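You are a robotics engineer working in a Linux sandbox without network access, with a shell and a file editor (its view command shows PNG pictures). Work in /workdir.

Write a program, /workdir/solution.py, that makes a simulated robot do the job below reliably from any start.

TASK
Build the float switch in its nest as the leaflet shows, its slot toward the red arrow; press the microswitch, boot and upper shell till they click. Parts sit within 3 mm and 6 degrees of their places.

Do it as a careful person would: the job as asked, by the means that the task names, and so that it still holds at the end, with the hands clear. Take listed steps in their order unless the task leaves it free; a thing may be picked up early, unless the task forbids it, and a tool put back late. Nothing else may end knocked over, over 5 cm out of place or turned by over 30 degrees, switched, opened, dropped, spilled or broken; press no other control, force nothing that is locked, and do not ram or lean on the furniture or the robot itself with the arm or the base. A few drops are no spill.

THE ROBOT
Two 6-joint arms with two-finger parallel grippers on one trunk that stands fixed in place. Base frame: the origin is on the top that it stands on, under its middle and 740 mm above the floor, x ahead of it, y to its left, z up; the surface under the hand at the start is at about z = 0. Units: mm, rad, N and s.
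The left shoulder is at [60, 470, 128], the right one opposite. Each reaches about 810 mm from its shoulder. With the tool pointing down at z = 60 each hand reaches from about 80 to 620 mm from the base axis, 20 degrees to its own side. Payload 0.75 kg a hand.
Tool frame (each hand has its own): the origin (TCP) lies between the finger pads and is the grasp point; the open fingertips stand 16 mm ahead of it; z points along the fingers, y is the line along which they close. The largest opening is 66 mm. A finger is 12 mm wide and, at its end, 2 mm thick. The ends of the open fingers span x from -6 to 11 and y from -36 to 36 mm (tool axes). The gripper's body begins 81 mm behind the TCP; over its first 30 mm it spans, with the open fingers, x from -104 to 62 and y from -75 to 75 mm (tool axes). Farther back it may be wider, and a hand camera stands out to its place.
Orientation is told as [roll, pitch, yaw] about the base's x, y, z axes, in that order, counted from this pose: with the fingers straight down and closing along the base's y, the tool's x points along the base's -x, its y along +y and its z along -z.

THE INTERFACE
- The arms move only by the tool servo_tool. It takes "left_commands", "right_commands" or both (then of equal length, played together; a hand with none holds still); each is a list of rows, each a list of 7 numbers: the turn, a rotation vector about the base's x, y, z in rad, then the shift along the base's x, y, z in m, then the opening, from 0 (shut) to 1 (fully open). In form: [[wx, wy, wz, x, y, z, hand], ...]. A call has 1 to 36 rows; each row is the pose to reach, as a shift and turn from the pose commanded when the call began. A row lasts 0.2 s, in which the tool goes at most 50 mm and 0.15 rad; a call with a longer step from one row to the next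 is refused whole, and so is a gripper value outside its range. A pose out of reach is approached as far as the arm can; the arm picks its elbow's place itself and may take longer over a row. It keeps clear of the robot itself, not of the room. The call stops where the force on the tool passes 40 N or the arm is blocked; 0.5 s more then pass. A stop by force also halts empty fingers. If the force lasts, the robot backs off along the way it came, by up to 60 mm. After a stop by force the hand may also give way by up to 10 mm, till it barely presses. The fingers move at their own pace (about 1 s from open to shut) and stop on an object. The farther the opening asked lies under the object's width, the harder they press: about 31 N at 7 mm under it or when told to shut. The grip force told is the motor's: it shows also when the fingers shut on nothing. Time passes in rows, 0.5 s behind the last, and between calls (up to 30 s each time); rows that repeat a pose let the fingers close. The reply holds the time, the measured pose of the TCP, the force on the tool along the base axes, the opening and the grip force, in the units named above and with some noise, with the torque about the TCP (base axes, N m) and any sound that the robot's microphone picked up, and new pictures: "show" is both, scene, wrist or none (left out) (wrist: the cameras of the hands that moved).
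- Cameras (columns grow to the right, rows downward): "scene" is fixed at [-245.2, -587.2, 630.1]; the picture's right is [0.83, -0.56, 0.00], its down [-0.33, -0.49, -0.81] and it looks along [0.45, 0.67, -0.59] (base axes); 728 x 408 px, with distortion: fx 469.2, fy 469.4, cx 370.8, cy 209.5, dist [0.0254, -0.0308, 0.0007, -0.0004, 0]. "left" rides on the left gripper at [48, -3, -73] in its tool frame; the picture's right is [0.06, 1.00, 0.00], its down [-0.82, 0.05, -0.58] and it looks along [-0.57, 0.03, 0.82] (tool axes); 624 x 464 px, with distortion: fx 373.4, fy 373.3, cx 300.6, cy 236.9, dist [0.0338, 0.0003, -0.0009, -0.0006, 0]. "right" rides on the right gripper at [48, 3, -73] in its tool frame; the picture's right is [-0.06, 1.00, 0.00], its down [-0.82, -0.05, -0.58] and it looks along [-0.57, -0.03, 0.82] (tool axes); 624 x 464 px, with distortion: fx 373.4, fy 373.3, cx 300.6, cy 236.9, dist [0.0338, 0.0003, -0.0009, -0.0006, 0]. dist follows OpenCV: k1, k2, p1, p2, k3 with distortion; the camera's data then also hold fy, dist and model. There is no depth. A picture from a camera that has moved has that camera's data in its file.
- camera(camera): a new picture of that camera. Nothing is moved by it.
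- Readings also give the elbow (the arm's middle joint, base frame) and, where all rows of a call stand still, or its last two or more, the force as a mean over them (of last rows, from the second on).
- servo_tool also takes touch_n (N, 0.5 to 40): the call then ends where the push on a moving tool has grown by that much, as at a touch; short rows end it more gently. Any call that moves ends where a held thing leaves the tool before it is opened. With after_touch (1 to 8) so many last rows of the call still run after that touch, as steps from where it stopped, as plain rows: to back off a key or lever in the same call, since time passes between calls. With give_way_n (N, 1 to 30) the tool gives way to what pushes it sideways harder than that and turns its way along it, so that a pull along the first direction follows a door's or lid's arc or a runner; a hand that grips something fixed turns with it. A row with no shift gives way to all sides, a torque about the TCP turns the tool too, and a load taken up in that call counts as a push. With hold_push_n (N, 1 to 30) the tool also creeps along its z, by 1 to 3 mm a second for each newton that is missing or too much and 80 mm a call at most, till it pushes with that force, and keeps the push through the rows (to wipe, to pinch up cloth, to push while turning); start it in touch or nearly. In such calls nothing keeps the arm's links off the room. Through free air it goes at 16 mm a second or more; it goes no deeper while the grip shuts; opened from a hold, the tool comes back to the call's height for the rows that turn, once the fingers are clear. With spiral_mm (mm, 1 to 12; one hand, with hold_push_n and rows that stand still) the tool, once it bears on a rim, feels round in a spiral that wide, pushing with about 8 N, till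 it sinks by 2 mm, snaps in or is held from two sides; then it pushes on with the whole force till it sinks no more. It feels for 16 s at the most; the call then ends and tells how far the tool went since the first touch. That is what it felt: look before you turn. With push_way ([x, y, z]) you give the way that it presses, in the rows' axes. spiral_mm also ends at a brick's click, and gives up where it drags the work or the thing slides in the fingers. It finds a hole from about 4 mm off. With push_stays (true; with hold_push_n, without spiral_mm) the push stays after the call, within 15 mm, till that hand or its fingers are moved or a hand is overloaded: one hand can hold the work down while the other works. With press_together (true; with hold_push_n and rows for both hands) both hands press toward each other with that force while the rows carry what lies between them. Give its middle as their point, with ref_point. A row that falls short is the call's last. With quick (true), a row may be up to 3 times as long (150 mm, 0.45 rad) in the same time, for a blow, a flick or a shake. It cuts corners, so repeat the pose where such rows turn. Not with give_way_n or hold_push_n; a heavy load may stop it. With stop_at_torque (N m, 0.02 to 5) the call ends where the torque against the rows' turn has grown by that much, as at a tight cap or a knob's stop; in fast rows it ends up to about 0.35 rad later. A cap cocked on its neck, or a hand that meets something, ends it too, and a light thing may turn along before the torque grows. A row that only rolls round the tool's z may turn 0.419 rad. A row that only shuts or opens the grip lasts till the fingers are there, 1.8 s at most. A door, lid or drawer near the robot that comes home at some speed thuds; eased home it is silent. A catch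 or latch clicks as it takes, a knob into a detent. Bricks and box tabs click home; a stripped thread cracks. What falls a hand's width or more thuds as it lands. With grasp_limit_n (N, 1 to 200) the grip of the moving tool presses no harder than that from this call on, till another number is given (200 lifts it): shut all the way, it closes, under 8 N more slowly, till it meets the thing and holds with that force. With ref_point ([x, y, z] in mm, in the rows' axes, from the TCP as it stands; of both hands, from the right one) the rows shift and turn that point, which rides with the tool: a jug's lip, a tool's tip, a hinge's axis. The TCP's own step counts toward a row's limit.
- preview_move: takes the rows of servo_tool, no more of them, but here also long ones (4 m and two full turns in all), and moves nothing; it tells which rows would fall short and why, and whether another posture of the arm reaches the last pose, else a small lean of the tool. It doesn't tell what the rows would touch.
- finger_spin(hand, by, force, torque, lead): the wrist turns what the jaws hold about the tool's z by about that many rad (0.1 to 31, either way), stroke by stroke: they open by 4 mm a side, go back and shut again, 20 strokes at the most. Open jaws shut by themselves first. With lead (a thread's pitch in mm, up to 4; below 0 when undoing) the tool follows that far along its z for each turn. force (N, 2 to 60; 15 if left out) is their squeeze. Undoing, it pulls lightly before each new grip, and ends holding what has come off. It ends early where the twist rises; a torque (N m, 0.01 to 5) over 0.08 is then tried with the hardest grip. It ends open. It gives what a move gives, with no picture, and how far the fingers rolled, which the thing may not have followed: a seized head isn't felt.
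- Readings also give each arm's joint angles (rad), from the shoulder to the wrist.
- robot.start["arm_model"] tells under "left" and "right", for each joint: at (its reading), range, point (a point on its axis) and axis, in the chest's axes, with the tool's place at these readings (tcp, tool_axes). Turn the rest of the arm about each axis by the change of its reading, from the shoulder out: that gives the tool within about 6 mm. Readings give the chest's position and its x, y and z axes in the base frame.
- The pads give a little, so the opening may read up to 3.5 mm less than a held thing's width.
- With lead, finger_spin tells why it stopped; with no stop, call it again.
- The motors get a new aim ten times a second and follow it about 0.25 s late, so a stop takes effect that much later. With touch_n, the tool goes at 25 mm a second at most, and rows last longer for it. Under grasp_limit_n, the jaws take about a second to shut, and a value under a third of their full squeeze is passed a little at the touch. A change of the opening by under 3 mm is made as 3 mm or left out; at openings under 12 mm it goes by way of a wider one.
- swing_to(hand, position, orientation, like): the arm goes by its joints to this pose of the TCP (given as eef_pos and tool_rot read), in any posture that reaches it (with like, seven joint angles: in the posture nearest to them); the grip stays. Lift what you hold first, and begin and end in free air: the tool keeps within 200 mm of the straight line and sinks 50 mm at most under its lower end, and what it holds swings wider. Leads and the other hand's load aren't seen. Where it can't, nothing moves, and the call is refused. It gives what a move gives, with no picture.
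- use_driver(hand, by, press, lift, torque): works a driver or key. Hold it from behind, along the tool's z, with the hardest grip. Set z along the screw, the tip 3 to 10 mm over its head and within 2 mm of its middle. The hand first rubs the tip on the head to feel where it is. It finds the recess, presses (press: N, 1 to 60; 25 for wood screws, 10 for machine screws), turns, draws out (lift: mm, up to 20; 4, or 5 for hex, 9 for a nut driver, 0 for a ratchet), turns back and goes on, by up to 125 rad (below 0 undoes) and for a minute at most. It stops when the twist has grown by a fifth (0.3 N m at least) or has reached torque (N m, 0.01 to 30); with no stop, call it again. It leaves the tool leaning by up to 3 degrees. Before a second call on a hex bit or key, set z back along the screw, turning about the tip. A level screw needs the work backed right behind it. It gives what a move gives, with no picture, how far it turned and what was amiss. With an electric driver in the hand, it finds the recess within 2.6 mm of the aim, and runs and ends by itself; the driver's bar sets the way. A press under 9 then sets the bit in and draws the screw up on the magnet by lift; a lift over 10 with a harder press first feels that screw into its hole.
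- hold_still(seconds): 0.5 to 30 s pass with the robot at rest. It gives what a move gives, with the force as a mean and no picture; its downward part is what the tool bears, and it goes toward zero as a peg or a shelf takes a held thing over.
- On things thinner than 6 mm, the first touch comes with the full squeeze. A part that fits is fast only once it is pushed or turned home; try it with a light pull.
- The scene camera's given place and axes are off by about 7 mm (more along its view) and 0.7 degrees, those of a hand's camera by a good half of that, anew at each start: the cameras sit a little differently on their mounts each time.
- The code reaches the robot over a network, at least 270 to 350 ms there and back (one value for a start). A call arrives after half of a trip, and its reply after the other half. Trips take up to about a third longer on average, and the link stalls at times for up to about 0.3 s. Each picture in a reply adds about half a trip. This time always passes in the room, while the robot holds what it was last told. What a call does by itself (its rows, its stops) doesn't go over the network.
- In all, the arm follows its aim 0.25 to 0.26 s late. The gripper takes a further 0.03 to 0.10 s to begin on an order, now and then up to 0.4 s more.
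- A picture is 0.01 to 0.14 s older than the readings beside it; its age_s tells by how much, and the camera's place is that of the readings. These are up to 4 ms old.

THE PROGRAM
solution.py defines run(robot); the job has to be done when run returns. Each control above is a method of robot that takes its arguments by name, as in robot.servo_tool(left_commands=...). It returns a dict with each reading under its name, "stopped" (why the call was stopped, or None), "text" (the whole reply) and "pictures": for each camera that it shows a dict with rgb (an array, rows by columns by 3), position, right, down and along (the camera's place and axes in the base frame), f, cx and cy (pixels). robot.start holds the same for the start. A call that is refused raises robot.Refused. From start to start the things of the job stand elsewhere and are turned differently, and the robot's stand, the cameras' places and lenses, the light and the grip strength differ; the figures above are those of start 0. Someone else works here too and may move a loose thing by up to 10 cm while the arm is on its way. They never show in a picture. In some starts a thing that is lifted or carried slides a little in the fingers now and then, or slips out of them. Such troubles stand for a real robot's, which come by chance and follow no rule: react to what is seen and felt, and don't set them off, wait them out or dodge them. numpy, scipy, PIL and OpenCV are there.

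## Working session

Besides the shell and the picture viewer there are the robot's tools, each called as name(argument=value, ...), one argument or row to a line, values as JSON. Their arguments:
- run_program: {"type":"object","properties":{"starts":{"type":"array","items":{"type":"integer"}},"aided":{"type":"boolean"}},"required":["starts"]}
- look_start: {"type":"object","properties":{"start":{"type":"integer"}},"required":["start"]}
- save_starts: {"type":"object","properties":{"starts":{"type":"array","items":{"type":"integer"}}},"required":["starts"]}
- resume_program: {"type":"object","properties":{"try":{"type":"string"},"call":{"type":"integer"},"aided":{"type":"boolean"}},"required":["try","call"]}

Start 0 reads:
clock: 0.0
left_eef_pos: [315.8, 161.7, 239.0]
left_tool_rot: [0.009, 0.007, 0.0]
left_force: [0.4, 0.0, -0.2]
left_torque: [-0.02, -0.02, 0.0]
left_opening: 65.9
left_grip_force: 0.0
left_joint angles: [0.878, 0.15, 0.0, 1.344, 0.0, 1.66, 0.878]
left_elbow: [125.9, 390.1, 415.9]
right_eef_pos: [348.1, -65.7, 210.3]
right_tool_rot: [-0.01, 0.009, 0.0]
right_force: [0.7, 0.1, 1.2]
right_torque: [-0.04, 0.02, 0.01]
right_opening: 65.9
right_grip_force: 0.2
right_joint angles: [0.951, 0.536, 0.0, 0.853, 0.002, 1.768, 0.949]
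right_elbow: [179.0, -303.9, 356.0]
chest position: [0.0, 0.1, 127.9]
chest axes: [[1.0, 0.0, 0.0], [0.0, 1.0, 0.0], [0.0, 0.0, 1.0]]
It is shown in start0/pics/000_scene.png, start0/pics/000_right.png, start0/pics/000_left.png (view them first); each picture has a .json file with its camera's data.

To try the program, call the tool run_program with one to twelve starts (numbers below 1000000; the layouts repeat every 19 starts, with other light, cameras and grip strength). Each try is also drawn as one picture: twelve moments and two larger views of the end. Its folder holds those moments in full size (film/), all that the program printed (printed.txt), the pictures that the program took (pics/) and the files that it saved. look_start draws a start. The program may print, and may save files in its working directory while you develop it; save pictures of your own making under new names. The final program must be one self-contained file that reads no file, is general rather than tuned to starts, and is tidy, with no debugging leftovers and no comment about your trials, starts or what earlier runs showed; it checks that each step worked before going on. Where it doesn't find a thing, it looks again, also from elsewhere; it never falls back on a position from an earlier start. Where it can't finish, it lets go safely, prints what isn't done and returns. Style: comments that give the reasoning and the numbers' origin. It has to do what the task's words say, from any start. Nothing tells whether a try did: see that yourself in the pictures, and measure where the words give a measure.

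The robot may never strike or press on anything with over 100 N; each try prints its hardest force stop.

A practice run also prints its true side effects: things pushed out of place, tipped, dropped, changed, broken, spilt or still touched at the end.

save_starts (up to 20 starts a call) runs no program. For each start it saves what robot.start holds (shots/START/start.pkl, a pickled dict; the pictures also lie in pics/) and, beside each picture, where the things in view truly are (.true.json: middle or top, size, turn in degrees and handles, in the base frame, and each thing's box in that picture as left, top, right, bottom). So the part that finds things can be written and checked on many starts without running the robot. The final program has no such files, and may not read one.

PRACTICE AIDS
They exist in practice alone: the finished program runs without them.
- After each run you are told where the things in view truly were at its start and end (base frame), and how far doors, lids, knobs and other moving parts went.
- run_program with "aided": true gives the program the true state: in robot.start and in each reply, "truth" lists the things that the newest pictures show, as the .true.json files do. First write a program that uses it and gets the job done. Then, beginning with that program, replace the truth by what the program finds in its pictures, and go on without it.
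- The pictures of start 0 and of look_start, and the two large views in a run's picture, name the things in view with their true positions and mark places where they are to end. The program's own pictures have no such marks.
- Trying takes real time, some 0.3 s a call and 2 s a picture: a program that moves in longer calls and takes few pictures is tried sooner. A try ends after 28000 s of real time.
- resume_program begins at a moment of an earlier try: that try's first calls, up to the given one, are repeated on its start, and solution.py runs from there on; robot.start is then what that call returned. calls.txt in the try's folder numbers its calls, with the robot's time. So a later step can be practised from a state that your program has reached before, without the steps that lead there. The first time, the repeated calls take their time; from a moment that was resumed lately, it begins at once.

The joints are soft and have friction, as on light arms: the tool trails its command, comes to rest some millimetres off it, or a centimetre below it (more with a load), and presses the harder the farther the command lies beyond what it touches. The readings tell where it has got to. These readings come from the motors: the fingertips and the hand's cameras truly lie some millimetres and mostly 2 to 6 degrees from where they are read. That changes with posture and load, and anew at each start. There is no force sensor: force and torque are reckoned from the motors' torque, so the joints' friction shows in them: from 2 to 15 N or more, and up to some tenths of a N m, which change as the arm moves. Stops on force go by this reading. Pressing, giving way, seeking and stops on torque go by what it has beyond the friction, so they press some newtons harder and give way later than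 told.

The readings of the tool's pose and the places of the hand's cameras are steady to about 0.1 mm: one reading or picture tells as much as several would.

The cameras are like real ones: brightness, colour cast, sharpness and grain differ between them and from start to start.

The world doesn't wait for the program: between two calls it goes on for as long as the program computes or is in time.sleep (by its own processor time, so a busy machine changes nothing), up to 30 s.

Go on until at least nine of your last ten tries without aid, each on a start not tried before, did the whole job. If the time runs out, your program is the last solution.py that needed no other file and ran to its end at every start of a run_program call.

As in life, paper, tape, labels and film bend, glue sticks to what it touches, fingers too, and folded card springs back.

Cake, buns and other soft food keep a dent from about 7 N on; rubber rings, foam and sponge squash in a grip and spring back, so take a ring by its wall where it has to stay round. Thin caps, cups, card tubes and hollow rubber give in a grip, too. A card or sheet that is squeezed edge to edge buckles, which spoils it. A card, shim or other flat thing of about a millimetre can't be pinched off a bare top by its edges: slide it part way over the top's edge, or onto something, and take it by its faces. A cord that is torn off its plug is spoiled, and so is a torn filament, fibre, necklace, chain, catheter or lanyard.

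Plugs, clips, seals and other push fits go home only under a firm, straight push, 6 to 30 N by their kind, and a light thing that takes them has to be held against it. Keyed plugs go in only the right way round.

```bash
cd /workdir; ls -laR . | head -60; cat start0/pics/*.json; nproc; free -g; python3 -c "import cv2, scipy, numpy; print(cv2.__version__, scipy.__version__, numpy.__version__)"
```

```text
.:
total 16
drwxr-xr-x  4 agent agent 4096 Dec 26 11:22 .
drwxr-xr-x 22 root  root  4096 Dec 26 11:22 ..
drwxr-xr-x  2 agent agent 4096 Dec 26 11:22 pics
drwxr-xr-x  3 agent agent 4096 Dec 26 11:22 start0

./pics:
total 8
drwxr-xr-x 2 agent agent 4096 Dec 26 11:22 .
drwxr-xr-x 4 agent agent 4096 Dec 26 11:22 ..

./start0:
total 12
drwxr-xr-x 3 agent agent 4096 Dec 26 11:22 .
drwxr-xr-x 4 agent agent 4096 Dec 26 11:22 ..
drwxr-xr-x 2 agent agent 4096 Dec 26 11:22 pics

./start0/pics:
total 1144
drwxr-xr-x 2 agent agent   4096 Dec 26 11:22 .
drwxr-xr-x 3 agent agent   4096 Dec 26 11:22 ..
-rw-r--r-- 1 agent agent    271 Jan  1  1970 000_left.json
-rw-r--r-- 1 agent agent 346020 Jan  1  1970 000_left.png
-rw-r--r-- 1 agent agent    276 Jan  1  1970 000_right.json
-rw-r--r-- 1 agent agent 343493 Jan  1  1970 000_right.png
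-rw-r--r-- 1 agent agent    274 Jan  1  1970 000_scene.json
-rw-r--r-- 1 agent agent 458182 Jan  1  1970 000_scene.png
{"position": [269.2, 157.5, 313.1], "right": [-0.0585, 0.9982, 0.009], "down": [0.8206, 0.043, 0.5698], "along": [0.5684, 0.0407, -0.8218], "f": 373.4, "cx": 300.6, "cy": 236.9, "fy": 373.3, "dist": [0.0338, 0.0003, -0.0009, -0.0006, 0], "model": "radial", "age_s": 0.02}{"position": [300.3, -61.4, 284.8], "right": [0.0595, 0.9982, -0.0118], "down": [0.8217, -0.0422, 0.5685], "along": [0.5669, -0.0436, -0.8227], "f": 373.4, "cx": 300.6, "cy": 236.9, "fy": 373.3, "dist": [0.0338, 0.0003, -0.0009, -0.0006, 0], "model": "radial", "age_s": 0.034}{"position": [-245.2, -587.2, 630.1], "right": [0.8285, -0.56, 0.0], "down": [-0.3318, -0.4908, -0.8056], "along": [0.4512, 0.6674, -0.5925], "f": 469.2, "cx": 370.8, "cy": 209.5, "fy": 469.4, "dist": [0.0254, -0.0308, 0.0007, -0.0004, 0], "model": "radial", "age_s": 0.028}2
               total        used        free      shared  buff/cache   available
Mem:               3           0           3           0           0           3
Swap:              0           0           0
4.12.0 1.16.1 2.3.5
```

View /workdir/start0/pics/000_scene.png

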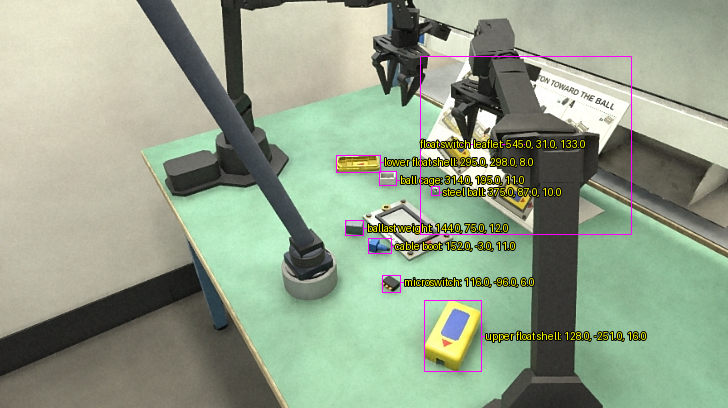

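View /workdir/start0/pics/000_right.png

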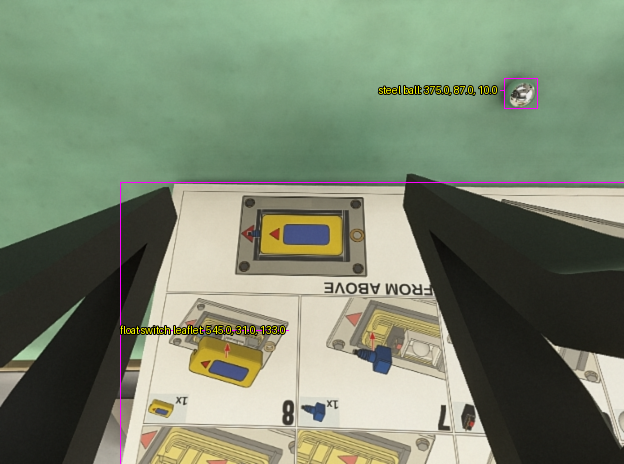

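View /workdir/start0/pics/000_left.png

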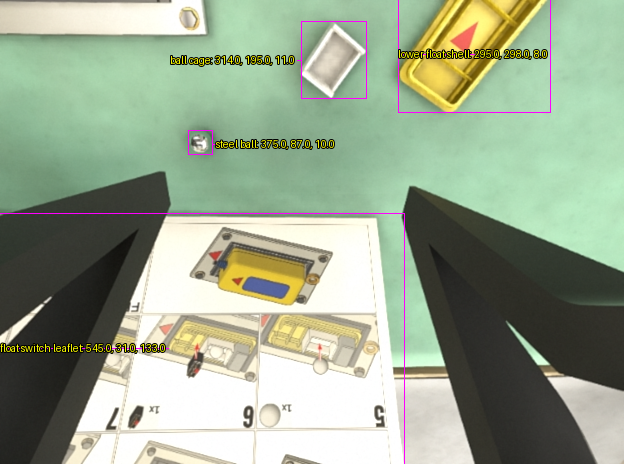

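save_starts(
  starts=[0,1,2,3,4,5,6,7,8,9,10,11,12,13,14,15,16,17,18],
)

```text
shots/0: start.pkl, pics/000_scene.true.json, pics/000_right.true.json, pics/000_left.true.json
shots/1: start.pkl, pics/000_scene.true.json, pics/000_right.true.json, pics/000_left.true.json
shots/2: start.pkl, pics/000_scene.true.json, pics/000_right.true.json, pics/000_left.true.json
shots/3: start.pkl, pics/000_scene.true.json, pics/000_right.true.json, pics/000_left.true.json
shots/4: start.pkl, pics/000_scene.true.json, pics/000_right.true.json, pics/000_left.true.json
shots/5: start.pkl, pics/000_scene.true.json, pics/000_right.true.json, pics/000_left.true.json
shots/6: start.pkl, pics/000_scene.true.json, pics/000_right.true.json, pics/000_left.true.json
shots/7: start.pkl, pics/000_scene.true.json, pics/000_right.true.json, pics/000_left.true.json
shots/8: start.pkl, pics/000_scene.true.json, pics/000_right.true.json, pics/000_left.true.json
shots/9: start.pkl, pics/000_scene.true.json, pics/000_right.true.json, pics/000_left.true.json
shots/10: start.pkl, pics/000_scene.true.json, pics/000_right.true.json, pics/000_left.true.json
shots/11: start.pkl, pics/000_scene.true.json, pics/000_right.true.json, pics/000_left.true.json
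shots/12: start.pkl, pics/000_scene.true.json, pics/000_right.true.json, pics/000_left.true.json
shots/13: start.pkl, pics/000_scene.true.json, pics/000_right.true.json, pics/000_left.true.json
shots/14: start.pkl, pics/000_scene.true.json, pics/000_right.true.json, pics/000_left.true.json
shots/15: start.pkl, pics/000_scene.true.json, pics/000_right.true.json, pics/000_left.true.json
shots/16: start.pkl, pics/000_scene.true.json, pics/000_right.true.json, pics/000_left.true.json
shots/17: start.pkl, pics/000_scene.true.json, pics/000_right.true.json, pics/000_left.true.json
shots/18: start.pkl, pics/000_scene.true.json, pics/000_right.true.json, pics/000_left.true.json
```

```bash
cd /workdir; ls shots/0 shots/0/pics; cat shots/0/pics/000_scene.true.json; echo; python3 -c "
import pickle
s=pickle.load(open('shots/0/start.pkl','rb'))
for k,v in s.items():
    if k=='pictures':
        for c,p in v.items(): print(c,{a:(b if a!='rgb' else b.shape) for a,b in p.items()})
    else: print(k,repr(v))
"
```

```text
shots/0:
pics
start.pkl

shots/0/pics:
000_left.json
000_left.png
000_left.true.json
000_right.json
000_right.png
000_right.true.json
000_scene.json
000_scene.png
000_scene.true.json
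{"time_s": 0.0, "things": [{"name": "lower float shell", "centre": [295.0, 298.0, 8.0], "size": [110.0, 58.0, 15.0], "yaw": 148.0, "tilt": 0, "foot_top_z": [0.0, 15.0], "box": [336, 155, 380, 172]}, {"name": "ballast weight", "centre": [144.0, 75.0, 12.0], "size": [18.0, 36.0, 24.0], "yaw": -133.0, "tilt": 0, "foot_top_z": [0.0, 24.0], "box": [345, 220, 363, 235]}, {"name": "ball cage", "centre": [314.0, 195.0, 11.0], "size": [39.0, 28.0, 22.0], "yaw": 143.0, "tilt": 0, "foot_top_z": [0.0, 22.0], "box": [379, 171, 396, 185]}, {"name": "steel ball", "centre": [375.0, 87.0, 10.0], "size": [19.0, 19.0, 19.0], "yaw": 2.0, "tilt": 0, "foot_top_z": [0.0, 19.0], "box": [431, 186, 439, 195]}, {"name": "microswitch", "centre": [116.0, -96.0, 6.0], "size": [12.0, 28.0, 20.0], "yaw": -163.0, "tilt": 90, "foot_top_z": [0.0, 12.0], "box": [382, 275, 400, 292]}, {"name": "cable boot", "centre": [152.0, -3.0, 11.0], "size": [36.0, 20.0, 22.0], "yaw": -58.0, "tilt": 0, "foot_top_z": [0.0, 22.0], "box": [368, 238, 391, 253]}, {"name": "upper float shell", "centre": [128.0, -251.0, 16.0], "size": [110.0, 58.0, 31.0], "yaw": -153.0, "tilt": 0, "foot_top_z": [0.0, 31.0], "box": [424, 300, 481, 371]}, {"name": "float switch leaflet", "centre": [545.0, 31.0, 133.0], "size": [420.0, 193.0, 265.0], "yaw": -92.0, "tilt": 0, "foot_top_z": [0.0, 265.0], "box": [420, 56, 631, 234]}]}
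stopped None
text 'clock: 0.0\nleft_eef_pos: [315.8, 161.7, 239.0]\nleft_tool_rot: [0.009, 0.007, 0.0]\nleft_force: [0.4, 0.0, -0.2]\nleft_torque: [-0.02, -0.02, 0.0]\nleft_opening: 65.9\nleft_grip_force: 0.0\nleft_joint angles: [0.878, 0.15, 0.0, 1.344, 0.0, 1.66, 0.878]\nleft_elbow: [125.9, 390.1, 415.9]\nright_eef_pos: [348.1, -65.7, 210.3]\nright_tool_rot: [-0.01, 0.009, 0.0]\nright_force: [0.7, 0.1, 1.2]\nright_torque: [-0.04, 0.02, 0.01]\nright_opening: 65.9\nright_grip_force: 0.2\nright_joint angles: [0.951, 0.536, 0.0, 0.853, 0.002, 1.768, 0.949]\nright_elbow: [179.0, -303.9, 356.0]\nchest position: [0.0, 0.1, 127.9]\nchest axes: [[1.0, 0.0, 0.0], [0.0, 1.0, 0.0], [0.0, 0.0, 1.0]]'
clock 0.0
left_eef_pos [315.8, 161.7, 239.0]
left_tool_rot [0.009, 0.007, 0.0]
left_force [0.4, 0.0, -0.2]
left_torque [-0.02, -0.02, 0.0]
left_opening 65.9
left_grip_force 0.0
left_joint angles [0.878, 0.15, 0.0, 1.344, 0.0, 1.66, 0.878]
left_elbow [125.9, 390.1, 415.9]
right_eef_pos [348.1, -65.7, 210.3]
right_tool_rot [-0.01, 0.009, 0.0]
right_force [0.7, 0.1, 1.2]
right_torque [-0.04, 0.02, 0.01]
right_opening 65.9
right_grip_force 0.2
right_joint angles [0.951, 0.536, 0.0, 0.853, 0.002, 1.768, 0.949]
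right_elbow [179.0, -303.9, 356.0]
chest position [0.0, 0.1, 127.9]
chest axes [[1.0, 0.0, 0.0], [0.0, 1.0, 0.0], [0.0, 0.0, 1.0]]
scene {'position': array([-245.2, -587.2,  630.1]), 'right': array([ 0.8285, -0.56  ,  0.    ]), 'down': array([-0.3318, -0.4908, -0.8056]), 'along': array([ 0.4512,  0.6674, -0.5925]), 'f': 469.2, 'cx': 370.8, 'cy': 209.5, 'fy': 469.4, 'dist': array([ 0.0254, -0.0308,  0.0007, -0.0004,  0.    ]), 'model': 'radial', 'age_s': 0.028, 'rgb': (408, 728, 3)}
right {'position': array([300.3, -61.4, 284.8]), 'right': array([ 0.0595,  0.9982, -0.0118]), 'down': array([ 0.8217, -0.0422,  0.5685]), 'along': array([ 0.5669, -0.0436, -0.8227]), 'f': 373.4, 'cx': 300.6, 'cy': 236.9, 'fy': 373.3, 'dist': array([ 0.0338,  0.0003, -0.0009, -0.0006,  0.    ]), 'model': 'radial', 'age_s': 0.034, 'rgb': (464, 624, 3)}
left {'position': array([269.2, 157.5, 313.1]), 'right': array([-0.0585,  0.9982,  0.009 ]), 'down': array([0.8206, 0.043 , 0.5698]), 'along': array([ 0.5684,  0.0407, -0.8218]), 'f': 373.4, 'cx': 300.6, 'cy': 236.9, 'fy': 373.3, 'dist': array([ 0.0338,  0.0003, -0.0009, -0.0006,  0.    ]), 'model': 'radial', 'age_s': 0.02, 'rgb': (464, 624, 3)}
arm_model {'left': {'at': [0.87877, 0.15027, 0.0, 1.34373, -0.00017, 1.65963, 0.8772], 'range': [[-3.05433, 3.05433], [-1.81514, 1.22173], [0.0, 0.0], [0.03491, 3.10669], [-3.05433, 3.05433], [-1.8326, 2.19911], [-3.05433, 3.05433]], 'point': [[60.0, 470.0, -48.0], [60.0, 470.0, 0.0], [60.0, 470.0, 0.0], [126.2, 390.1, 287.7], [253.5, 236.5, 303.1], [317.1, 159.8, 310.7], [316.3, 160.8, 206.0]], 'axis': [[0.0, 0.0, -1.0], [0.7699, 0.6381, 0.0], [0.0, 0.0, 0.0], [0.7699, 0.6381, 0.0], [-0.6362, 0.7677, -0.0766], [0.7699, 0.6381, 0.0002], [0.0076, -0.0095, 0.9999]], 'slides': [False, False, False, False, False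, False, False], 'tcp': [315.7, 161.7, 111.0], 'tool_axes': [[-1.0, 0.0007, 0.0068], [0.0007, 1.0, 0.0095], [-0.0068, 0.0095, -0.9999]]}, 'right': {'at': [0.9512, 0.53512, 0.0, 0.85329, 0.00157, 1.76732, 0.95016], 'range': [[-3.05433, 3.05433], [-1.81514, 1.22173], [0.0, 0.0], [0.03491, 3.10669], [-3.05433, 3.05433], [-1.8326, 2.19911], [-3.05433, 3.05433]], 'point': [[60.0, -470.0, -48.0], [60.0, -470.0, 0.0], [60.0, -470.0, 0.0], [178.6, -303.7, 227.7], [292.8, -143.6, 264.0], [349.9, -63.5, 282.1], [348.9, -64.7, 177.4]], 'axis': [[0.0, 0.0, 1.0], [-0.8141, 0.5807, 0.0], [0.0, 0.0, 0.0], [-0.8141, 0.5807, 0.0], [0.571, 0.8006, 0.1814], [-0.8143, 0.5804, 0.0016], [-0.0094, -0.0106, -0.9999]], 'slides': [False, False, False, False, False, False, False], 'tcp': [348.1, -65.7, 82.4], 'tool_axes': [[-1.0, -0.0006, 0.0087], [-0.0007, 0.9999, -0.0106], [-0.0086, -0.0106, -0.9999]]}}
```

```bash
cd /workdir; mkdir -p tmp; python3 -c "
import cv2, numpy as np
ims=[cv2.imread(f'shots/{i}/pics/000_scene.png') for i in range(19)]
print([i.shape for i in ims])
for k in range(0,19,6):
    g=ims[k:k+6]
    while len(g)<6: g.append(np.zeros_like(ims[0]))
    cv2.imwrite(f'tmp/m{k//6}.png',np.vstack([np.hstack(g[j:j+2]) for j in (0,2,4)]))
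"
```

```text
[(408, 728, 3), (408, 728, 3), (408, 728, 3), (408, 728, 3), (408, 728, 3), (408, 728, 3), (408, 728, 3), (408, 728, 3), (408, 728, 3), (408, 728, 3), (408, 728, 3), (408, 728, 3), (408, 728, 3), (408, 728, 3), (408, 728, 3), (408, 728, 3), (408, 728, 3), (408, 728, 3), (408, 728, 3)]
```

View /workdir/tmp/m0.png

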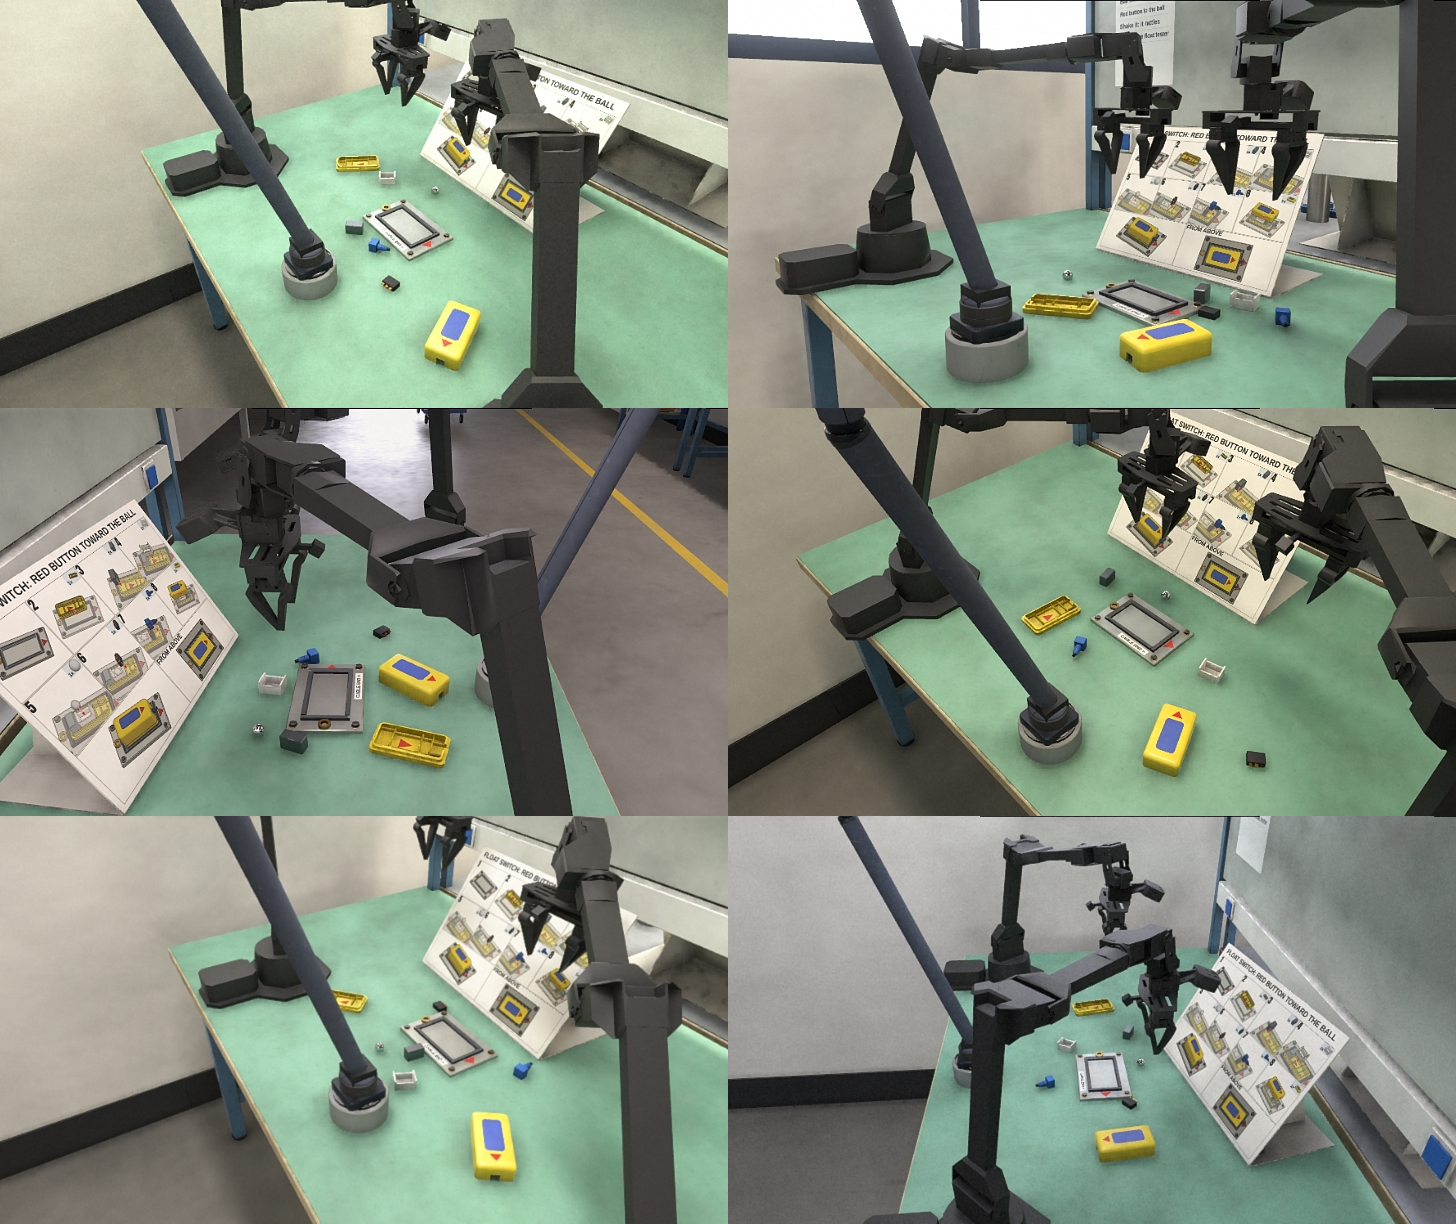

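View /workdir/tmp/m1.png

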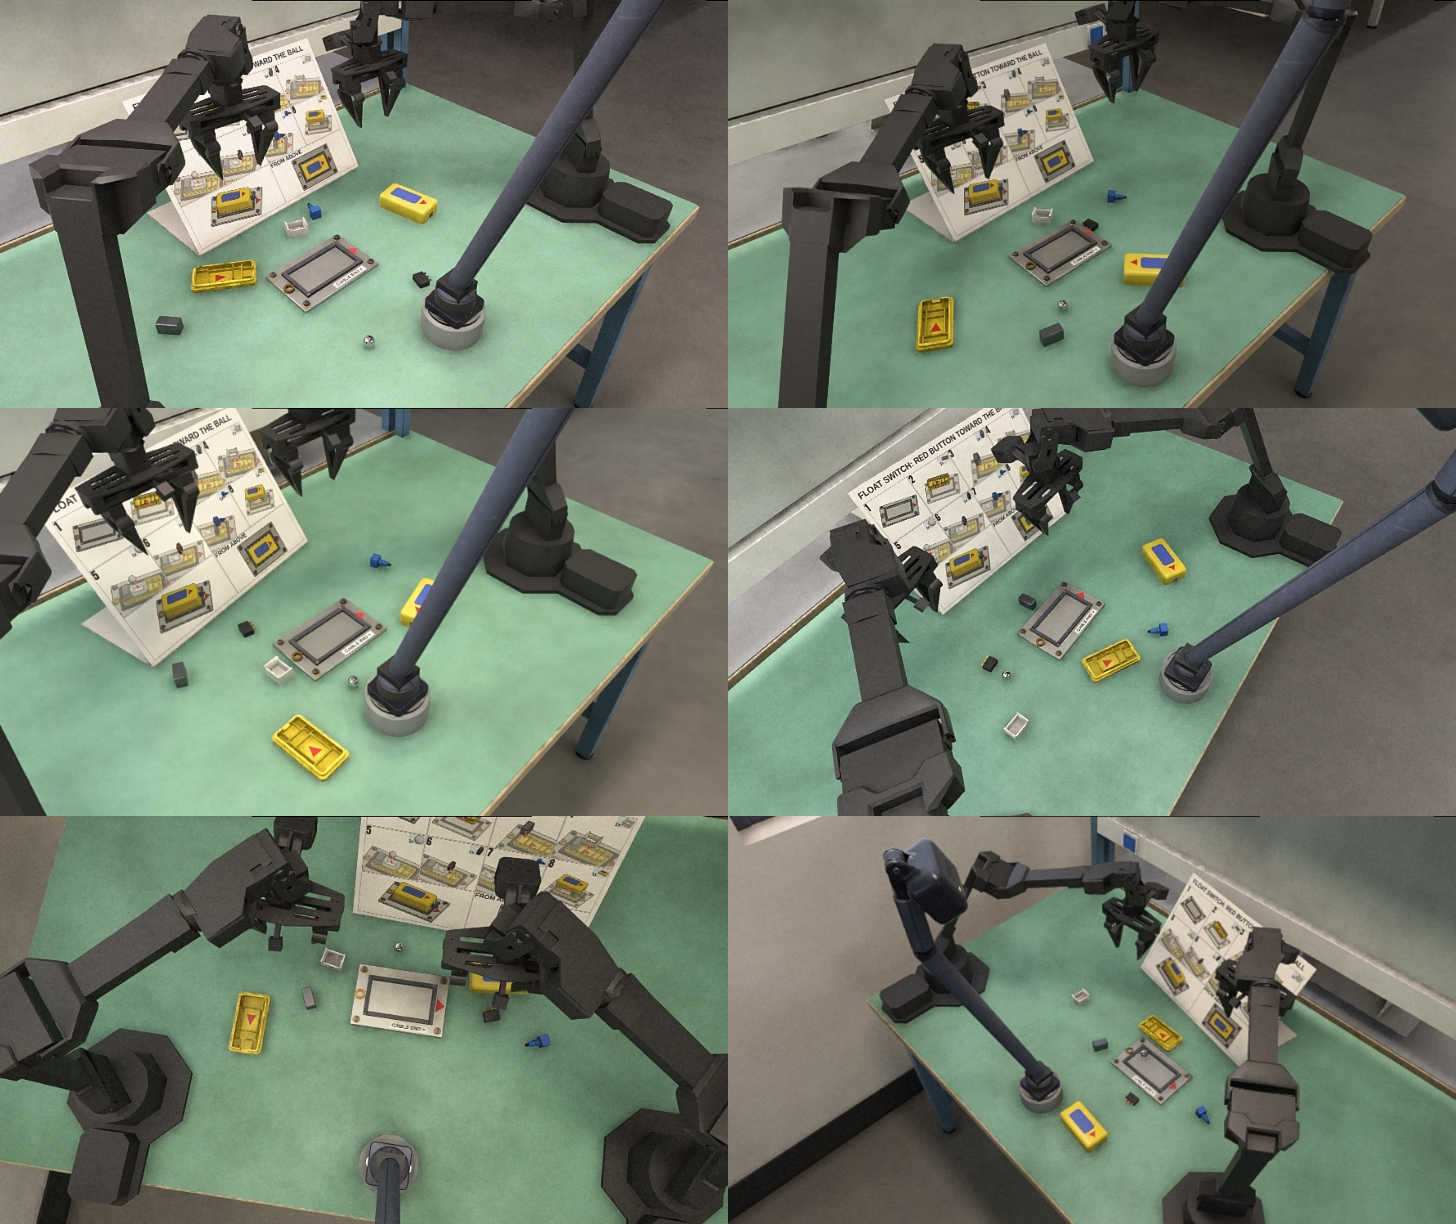

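```bash
cd /workdir; python3 -c "
import json,pickle
for i in range(19):
    s=pickle.load(open(f'shots/{i}/start.pkl','rb'))
    th={}
    for c in ('scene','left','right'):
        for t in json.load(open(f'shots/{i}/pics/000_{c}.true.json'))['things']: th[t['name']]=t
    print(i,' | '.join(f\"{n.split()[0][:5]}{n.split()[-1][:2]} {t['centre'][0]:.0f},{t['centre'][1]:.0f} y{t['yaw']:.0f}\"+(f\" t{t['tilt']}\" if t['tilt'] else '') for n,t in sorted(th.items())))
    print('    ',s['pictures']['scene']['position'], s['left_eef_pos'], s['right_eef_pos'], s['arm_model']['left']['point'][1], s['chest position'], th['lower float shell']['foot_top_z'])
"
```

```text
0 ballca 314,195 y143 | ballawe 144,75 y-133 | cablebo 152,-3 y-58 | floatle 545,31 y-92 | lowersh 295,298 y148 | micromi 116,-96 y-163 t90 | steelba 375,87 y2 | uppersh 128,-251 y-153
     [-245.2 -587.2  630.1] [315.8, 161.7, 239.0] [348.1, -65.7, 210.3] [60.0, 470.0, 0.0] [0.0, 0.1, 127.9] [0.0, 15.0]
1 ballca 406,-93 y-73 | ballawe 378,-30 y-66 | cablebo 385,-174 y-142 | floatle 551,114 y-87 | lowersh 175,84 y126 | micromi 331,-82 y-173 t90 | steelba 271,194 y-48 | uppersh 187,-126 y168
     [-317.1 -580.7  314.1] [337.9, 106.0, 211.9] [318.5, -155.6, 212.0] [60.0, 470.0, 0.0] [-0.0, 0.1, 128.1] [0.0, 15.0]
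2 ballca 384,-2 y170 | ballawe 331,133 y69 | cablebo 334,-78 y28 | floatle 597,36 y-97 | lowersh 163,131 y163 | micromi 203,-174 y-58 t90 | steelba 387,108 y152 | uppersh 151,-15 y141
     [210.1 733.4 574.4] [341.4, 94.8, 211.3] [370.5, -194.3, 212.3] [60.0, 470.0, 0.0] [0.1, 0.3, 128.1] [0.0, 15.0]
3 ballca 292,-98 y-76 | ballawe 343,218 y102 | cablebo 161,110 y-155 | floatle 555,128 y-91 | lowersh 186,217 y-5 | micromi 201,-254 y-25 t90 | steelba 390,95 y155 | uppersh 129,-140 y23
     [-303.8 -431.5  761.6] [338.1, 106.2, 210.9] [301.3, -186.4, 266.6] [60.0, 470.0, 0.0] [-0.1, -0.1, 127.9] [0.0, 15.0]
4 ballca 101,14 y-25 | ballawe 159,69 y-96 | cablebo 305,-72 y11 | floatle 463,142 y-94 | lowersh 123,303 y132 | micromi 297,172 y-12 t90 | steelba 112,119 y-90 | uppersh 136,-179 y-126
     [-276.9 -520.9  629.8] [384.2, 333.5, 268.7] [353.8, -24.9, 209.7] [60.0, 470.0, 0.0] [0.1, 0.1, 127.9] [0.0, 15.0]
5 ballca 214,91 y-31 | ballawe 374,136 y-28 | cablebo 159,-56 y-161 | floatle 588,-107 y-78 | lowersh 295,279 y-170 | micromi 338,-135 y36 t90 | steelba 386,7 y-131 | uppersh 310,-263 y-174
     [  174.  -1043.8   777.1] [324.2, 143.9, 267.8] [369.6, -195.5, 212.0] [60.0, 470.0, 0.0] [-0.0, -0.0, 127.8] [0.0, 15.0]
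6 ballca 363,34 y-113 | ballawe 305,331 y-49 | cablebo 384,-25 y-14 | floatle 535,4 y-87 | lowersh 348,206 y-123 | micromi 101,-39 y-109 t90 | steelba 64,123 y35 | uppersh 265,-179 y-170
     [-344.3  507.6  689.8] [319.2, 154.6, 236.9] [327.9, -133.4, 211.9] [60.0, 470.0, 0.0] [0.2, -0.2, 128.1] [0.0, 15.0]
7 ballca 398,-122 y40 | ballawe 133,75 y165 | cablebo 341,-285 y-140 | floatle 572,-145 y-85 | lowersh 290,196 y-32 | micromi 309,-178 y96 t90 | steelba 172,18 y2 | uppersh 120,-162 y43
     [-353.3  441.9  697.1] [349.4, 57.9, 210.6] [314.6, -275.3, 278.7] [60.0, 470.0, 0.0] [-0.2, 0.1, 128.1] [0.0, 15.0]
8 ballca 186,86 y4 | ballawe 294,206 y-115 | cablebo 270,-236 y-159 | floatle 486,42 y-78 | lowersh 42,141 y5 | micromi 310,66 y-160 t90 | steelba 84,14 y72 | uppersh 120,-204 y109
     [-337.8  383.3  704.7] [319.0, 154.0, 255.1] [273.2, -97.3, 261.3] [60.0, 470.0, 0.0] [0.1, -0.1, 128.0] [0.0, 15.0]
9 ballca 214,262 y88 | ballawe 376,31 y-86 | cablebo 99,-68 y42 | floatle 587,-62 y-96 | lowersh 145,45 y-118 | micromi 346,191 y77 t90 | steelba 300,192 y-111 | uppersh 184,-235 y151
     [-87.2 405.8 837.7] [397.2, 255.5, 212.2] [347.5, -64.7, 211.1] [60.0, 470.0, 0.0] [-0.2, 0.1, 127.9] [0.0, 15.0]
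10 ballca 346,153 y79 | ballawe 267,185 y-66 | cablebo 250,-235 y112 | floatle 532,-81 y-93 | lowersh 207,284 y-179 | micromi 287,-148 y18 t90 | steelba 388,37 y15 | uppersh 360,-155 y-84
     [ 57.   35.5 979.4] [302.1, 185.3, 258.6] [276.0, -91.6, 276.2] [60.0, 470.0, 0.0] [0.1, -0.2, 128.1] [0.0, 15.0]
11 ballca 271,161 y-5 | ballawe 198,7 y65 | cablebo 230,-302 y-107 | floatle 534,-91 y-100 | lowersh 340,-69 y88 | micromi 145,-157 y176 t90 | steelba 255,-90 y-41 | uppersh 10,-135 y-96
     [-380.5 -599.3 1119. ] [348.5, 64.0, 210.7] [300.5, -291.1, 289.3] [60.0, 470.0, 0.0] [0.1, -0.0, 128.0] [0.0, 15.0]
12 ballca 384,-17 y-72 | ballawe 367,237 y157 | cablebo 189,-27 y-143 | floatle 585,138 y-96 | lowersh 282,369 y-102 | micromi 214,31 y-135 t90 | steelba 400,305 y92 | uppersh 195,-125 y-69
     [-201.1 -211.9  779. ] [316.8, 273.6, 288.0] [342.6, -89.1, 233.2] [60.0, 470.0, 0.0] [0.0, 0.1, 128.1] [0.0, 15.0]
13 ballca 87,54 y55 | ballawe 314,61 y101 | cablebo 266,-245 y17 | floatle 509,-82 y-72 | lowersh 248,84 y-90 | micromi 211,-194 y-108 t90 | steelba 253,102 y179 t66 | uppersh 115,-125 y31
     [-348.7  250.1  756. ] [351.0, 53.7, 231.8] [276.4, -221.3, 311.7] [60.0, 470.0, 0.0] [-0.0, 0.1, 128.1] [0.0, 15.0]
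14 ballca 400,-200 y49 | ballawe 388,3 y-12 | cablebo 385,-369 y-137 | floatle 574,-166 y-95 | lowersh 264,173 y109 | micromi 227,-383 y54 t90 | steelba 310,-255 y37 | uppersh 96,-124 y23
     [-159.3  635.   843.7] [396.7, 469.6, 276.8] [352.2, -462.0, 281.0] [60.0, 470.0, 0.0] [-0.0, 0.1, 128.0] [0.0, 15.0]
15 ballca 169,82 y-36 | ballawe 324,132 y-50 | cablebo 212,-176 y-89 | floatle 572,74 y-89 | lowersh 182,200 y89 | micromi 408,92 y127 t90 | steelba 291,56 y118 | uppersh 323,-158 y-114
     [-257.1 -469.5  573.9] [403.1, 319.5, 252.4] [349.6, -57.9, 210.9] [60.0, 470.0, 0.0] [-0.0, -0.0, 128.0] [0.0, 15.0]
16 ballca 197,18 y86 | ballawe 276,306 y-81 | cablebo 297,-308 y-102 | floatle 453,147 y-91 | lowersh 250,221 y-29 | micromi 311,-116 y-88 t90 | steelba 292,197 y171 t3 | uppersh 202,-93 y150
     [-247.5 -467.3  745.6] [330.3, 128.1, 212.3] [340.2, -98.1, 211.5] [60.0, 470.0, 0.0] [-0.1, 0.0, 128.0] [0.0, 15.0]
17 ballca 303,-188 y-96 | ballawe 89,114 y152 | cablebo 403,-308 y135 | floatle 544,-7 y-102 | lowersh 213,216 y12 | micromi 366,88 y-5 t90 | steelba 51,239 y-28 | uppersh 147,-100 y-48
     [-348.6 -465.6  644. ] [321.3, 149.4, 254.8] [324.6, -141.5, 211.8] [60.0, 470.0, 0.0] [0.0, -0.1, 128.1] [0.0, 15.0]
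18 ballca 197,0 y178 | ballawe 404,231 y-7 | cablebo 254,-131 y170 | floatle 565,43 y-90 | lowersh 219,170 y-172 | micromi 407,23 y-178 t90 | steelba 240,102 y-131 | uppersh 168,-97 y-69
     [-378.3  711.3  902.7] [329.8, 129.2, 211.2] [331.5, -124.7, 212.0] [60.0, 470.0, 0.0] [0.1, -0.0, 127.9] [0.0, 15.0]
```

```bash
cd /workdir; python3 -c "
import cv2, numpy as np
ims=[cv2.imread(f'shots/{i}/pics/000_scene.png') for i in range(19)]
g=ims[12:19]
g.append(cv2.resize(ims[11][150:330,280:600],(728,408),interpolation=cv2.INTER_CUBIC))
cv2.imwrite('tmp/m2.png',np.vstack([np.hstack(g[j:j+2]) for j in (0,2,4,6)]))
import json
for i in (11,13,16):
    for t in json.load(open(f'shots/{i}/pics/000_scene.true.json'))['things']: 
        if 'steel' in t['name']: print(i,t)
"
```

```text
11 {'name': 'steel ball', 'centre': [255.0, -90.0, 18.0], 'size': [19.0, 19.0, 19.0], 'yaw': -41.0, 'tilt': 0, 'foot_top_z': [8.0, 27.0], 'box': [412, 234, 420, 241]}
13 {'name': 'steel ball', 'centre': [253.0, 102.0, 14.0], 'size': [19.0, 19.0, 19.0], 'yaw': 179.0, 'tilt': 66, 'foot_top_z': [-1.0, 28.0], 'box': [209, 291, 221, 302]}
16 {'name': 'steel ball', 'centre': [292.0, 197.0, 22.0], 'size': [19.0, 19.0, 19.0], 'yaw': 171.0, 'tilt': 3, 'foot_top_z': [12.0, 32.0], 'box': [334, 184, 344, 194]}
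```

View /workdir/tmp/m2.png

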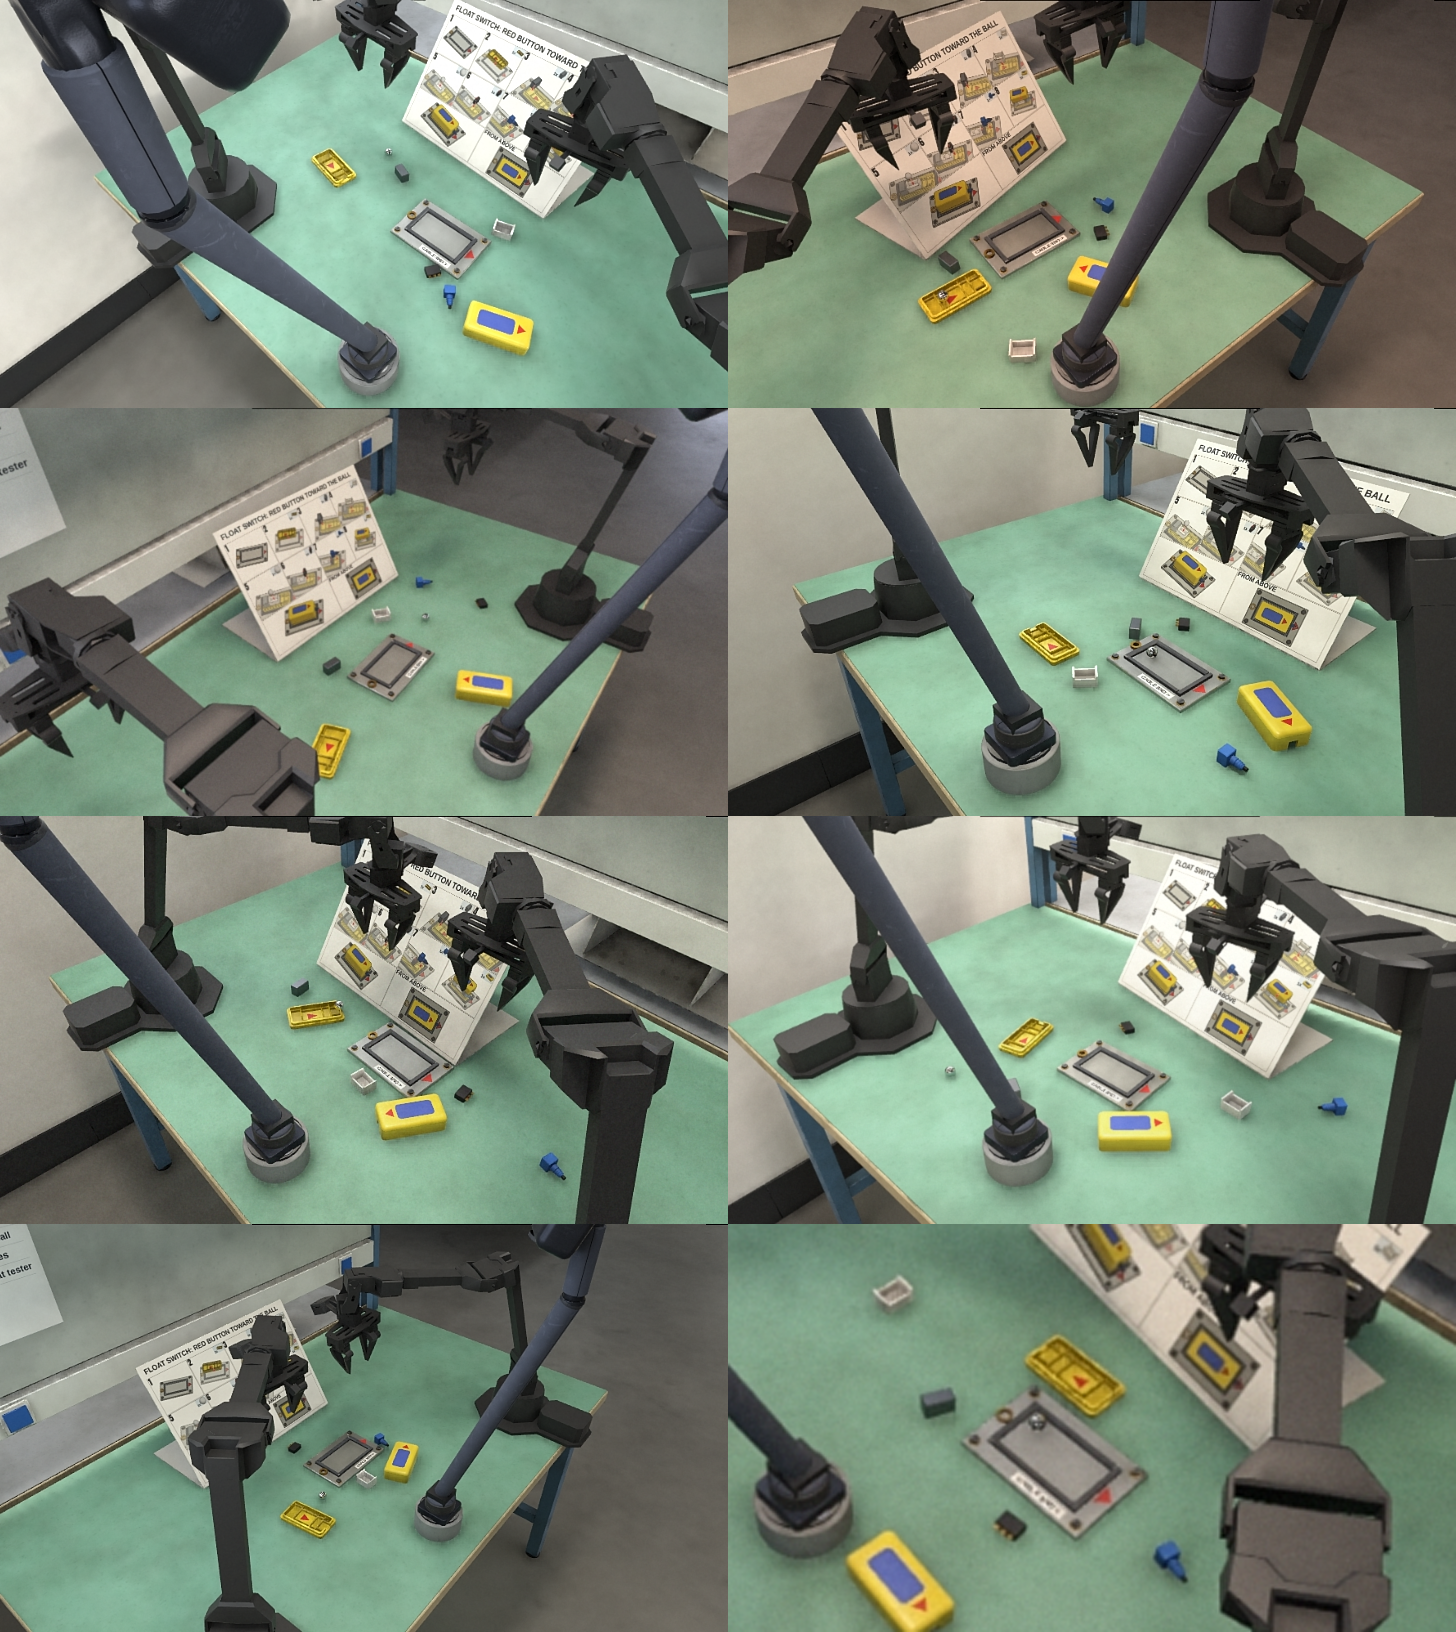

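```bash
cd /workdir; cat > lib0.py <<'EOF'
import numpy as np, cv2, pickle
from scipy.spatial.transform import Rotation as Rot
R0=np.diag([-1.,1,-1])
def rpy2R(r): return Rot.from_euler('xyz',r).as_matrix()@R0
def R2rpy(R): return Rot.from_matrix(R@R0.T).as_euler('xyz')
class Arm:
    def __init__(s,robot,h):
        s.r=robot; s.h=h; s.last=robot.start
        s.p=np.array(robot.start[h+'_eef_pos'],float); s.R=rpy2R(robot.start[h+'_tool_rot']); s.g=1.0
    def go(s,p=None,R=None,g=None,show='none',step=40,hold=2,**kw):
        p=s.p if p is None else np.array(p,float); R=s.R if R is None else R; g=s.g if g is None else g
        w=Rot.from_matrix(R@s.R.T).as_rotvec(); d=p-s.p
        n=max(1,int(np.ceil(max(np.linalg.norm(d)/step,np.linalg.norm(w)/0.13))))
        rows=[list(w*k/n)+list(d*k/n/1000)+[g] for k in range(1,n+1)]
        rows+=[rows[-1]]*hold
        o=s.r.servo_tool(**{s.h+'_commands':rows},show=show,**kw)
        s.p,s.R,s.g,s.last=p,R,g,o
        print(s.h,'cmd',p.round(1),R2rpy(R).round(3),'got',o[s.h+'_eef_pos'],o[s.h+'_tool_rot'],'F',o[s.h+'_force'],o['stopped'])
        return o
EOF
cat lib0.py > solution.py; cat >> solution.py <<'EOF'
def run(robot):
    L=Arm(robot,'left'); Rr=Arm(robot,'right')
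    Rr.go([250,-300,260],rpy2R([0,0,0]))
    R=rpy2R([0,-0.35,0])
    o=L.go([330,40,270],R,show='wrist')
    print(o['text'])
    for y in (170,40,-80):
        for (x,z) in ((470,235),(420,160)):
            L.go([x,y,z],R,show='wrist')
    L.go([300,40,250],R)
    R=rpy2R([0,0.3,0])
    L.go([260,40,120],R,show='wrist')
    L.go([270,298,70],R,show='wrist')
    L.go([290,195,60],R,show='wrist')
    L.go([130,50,70],R,show='wrist')
    L.go([250,300,260],rpy2R([0,0,0]))
    Rr.go([110,-250,80],R,show='wrist')
    Rr.go([110,-90,60],R,show='wrist')
EOF
```

```text
(no output)
```

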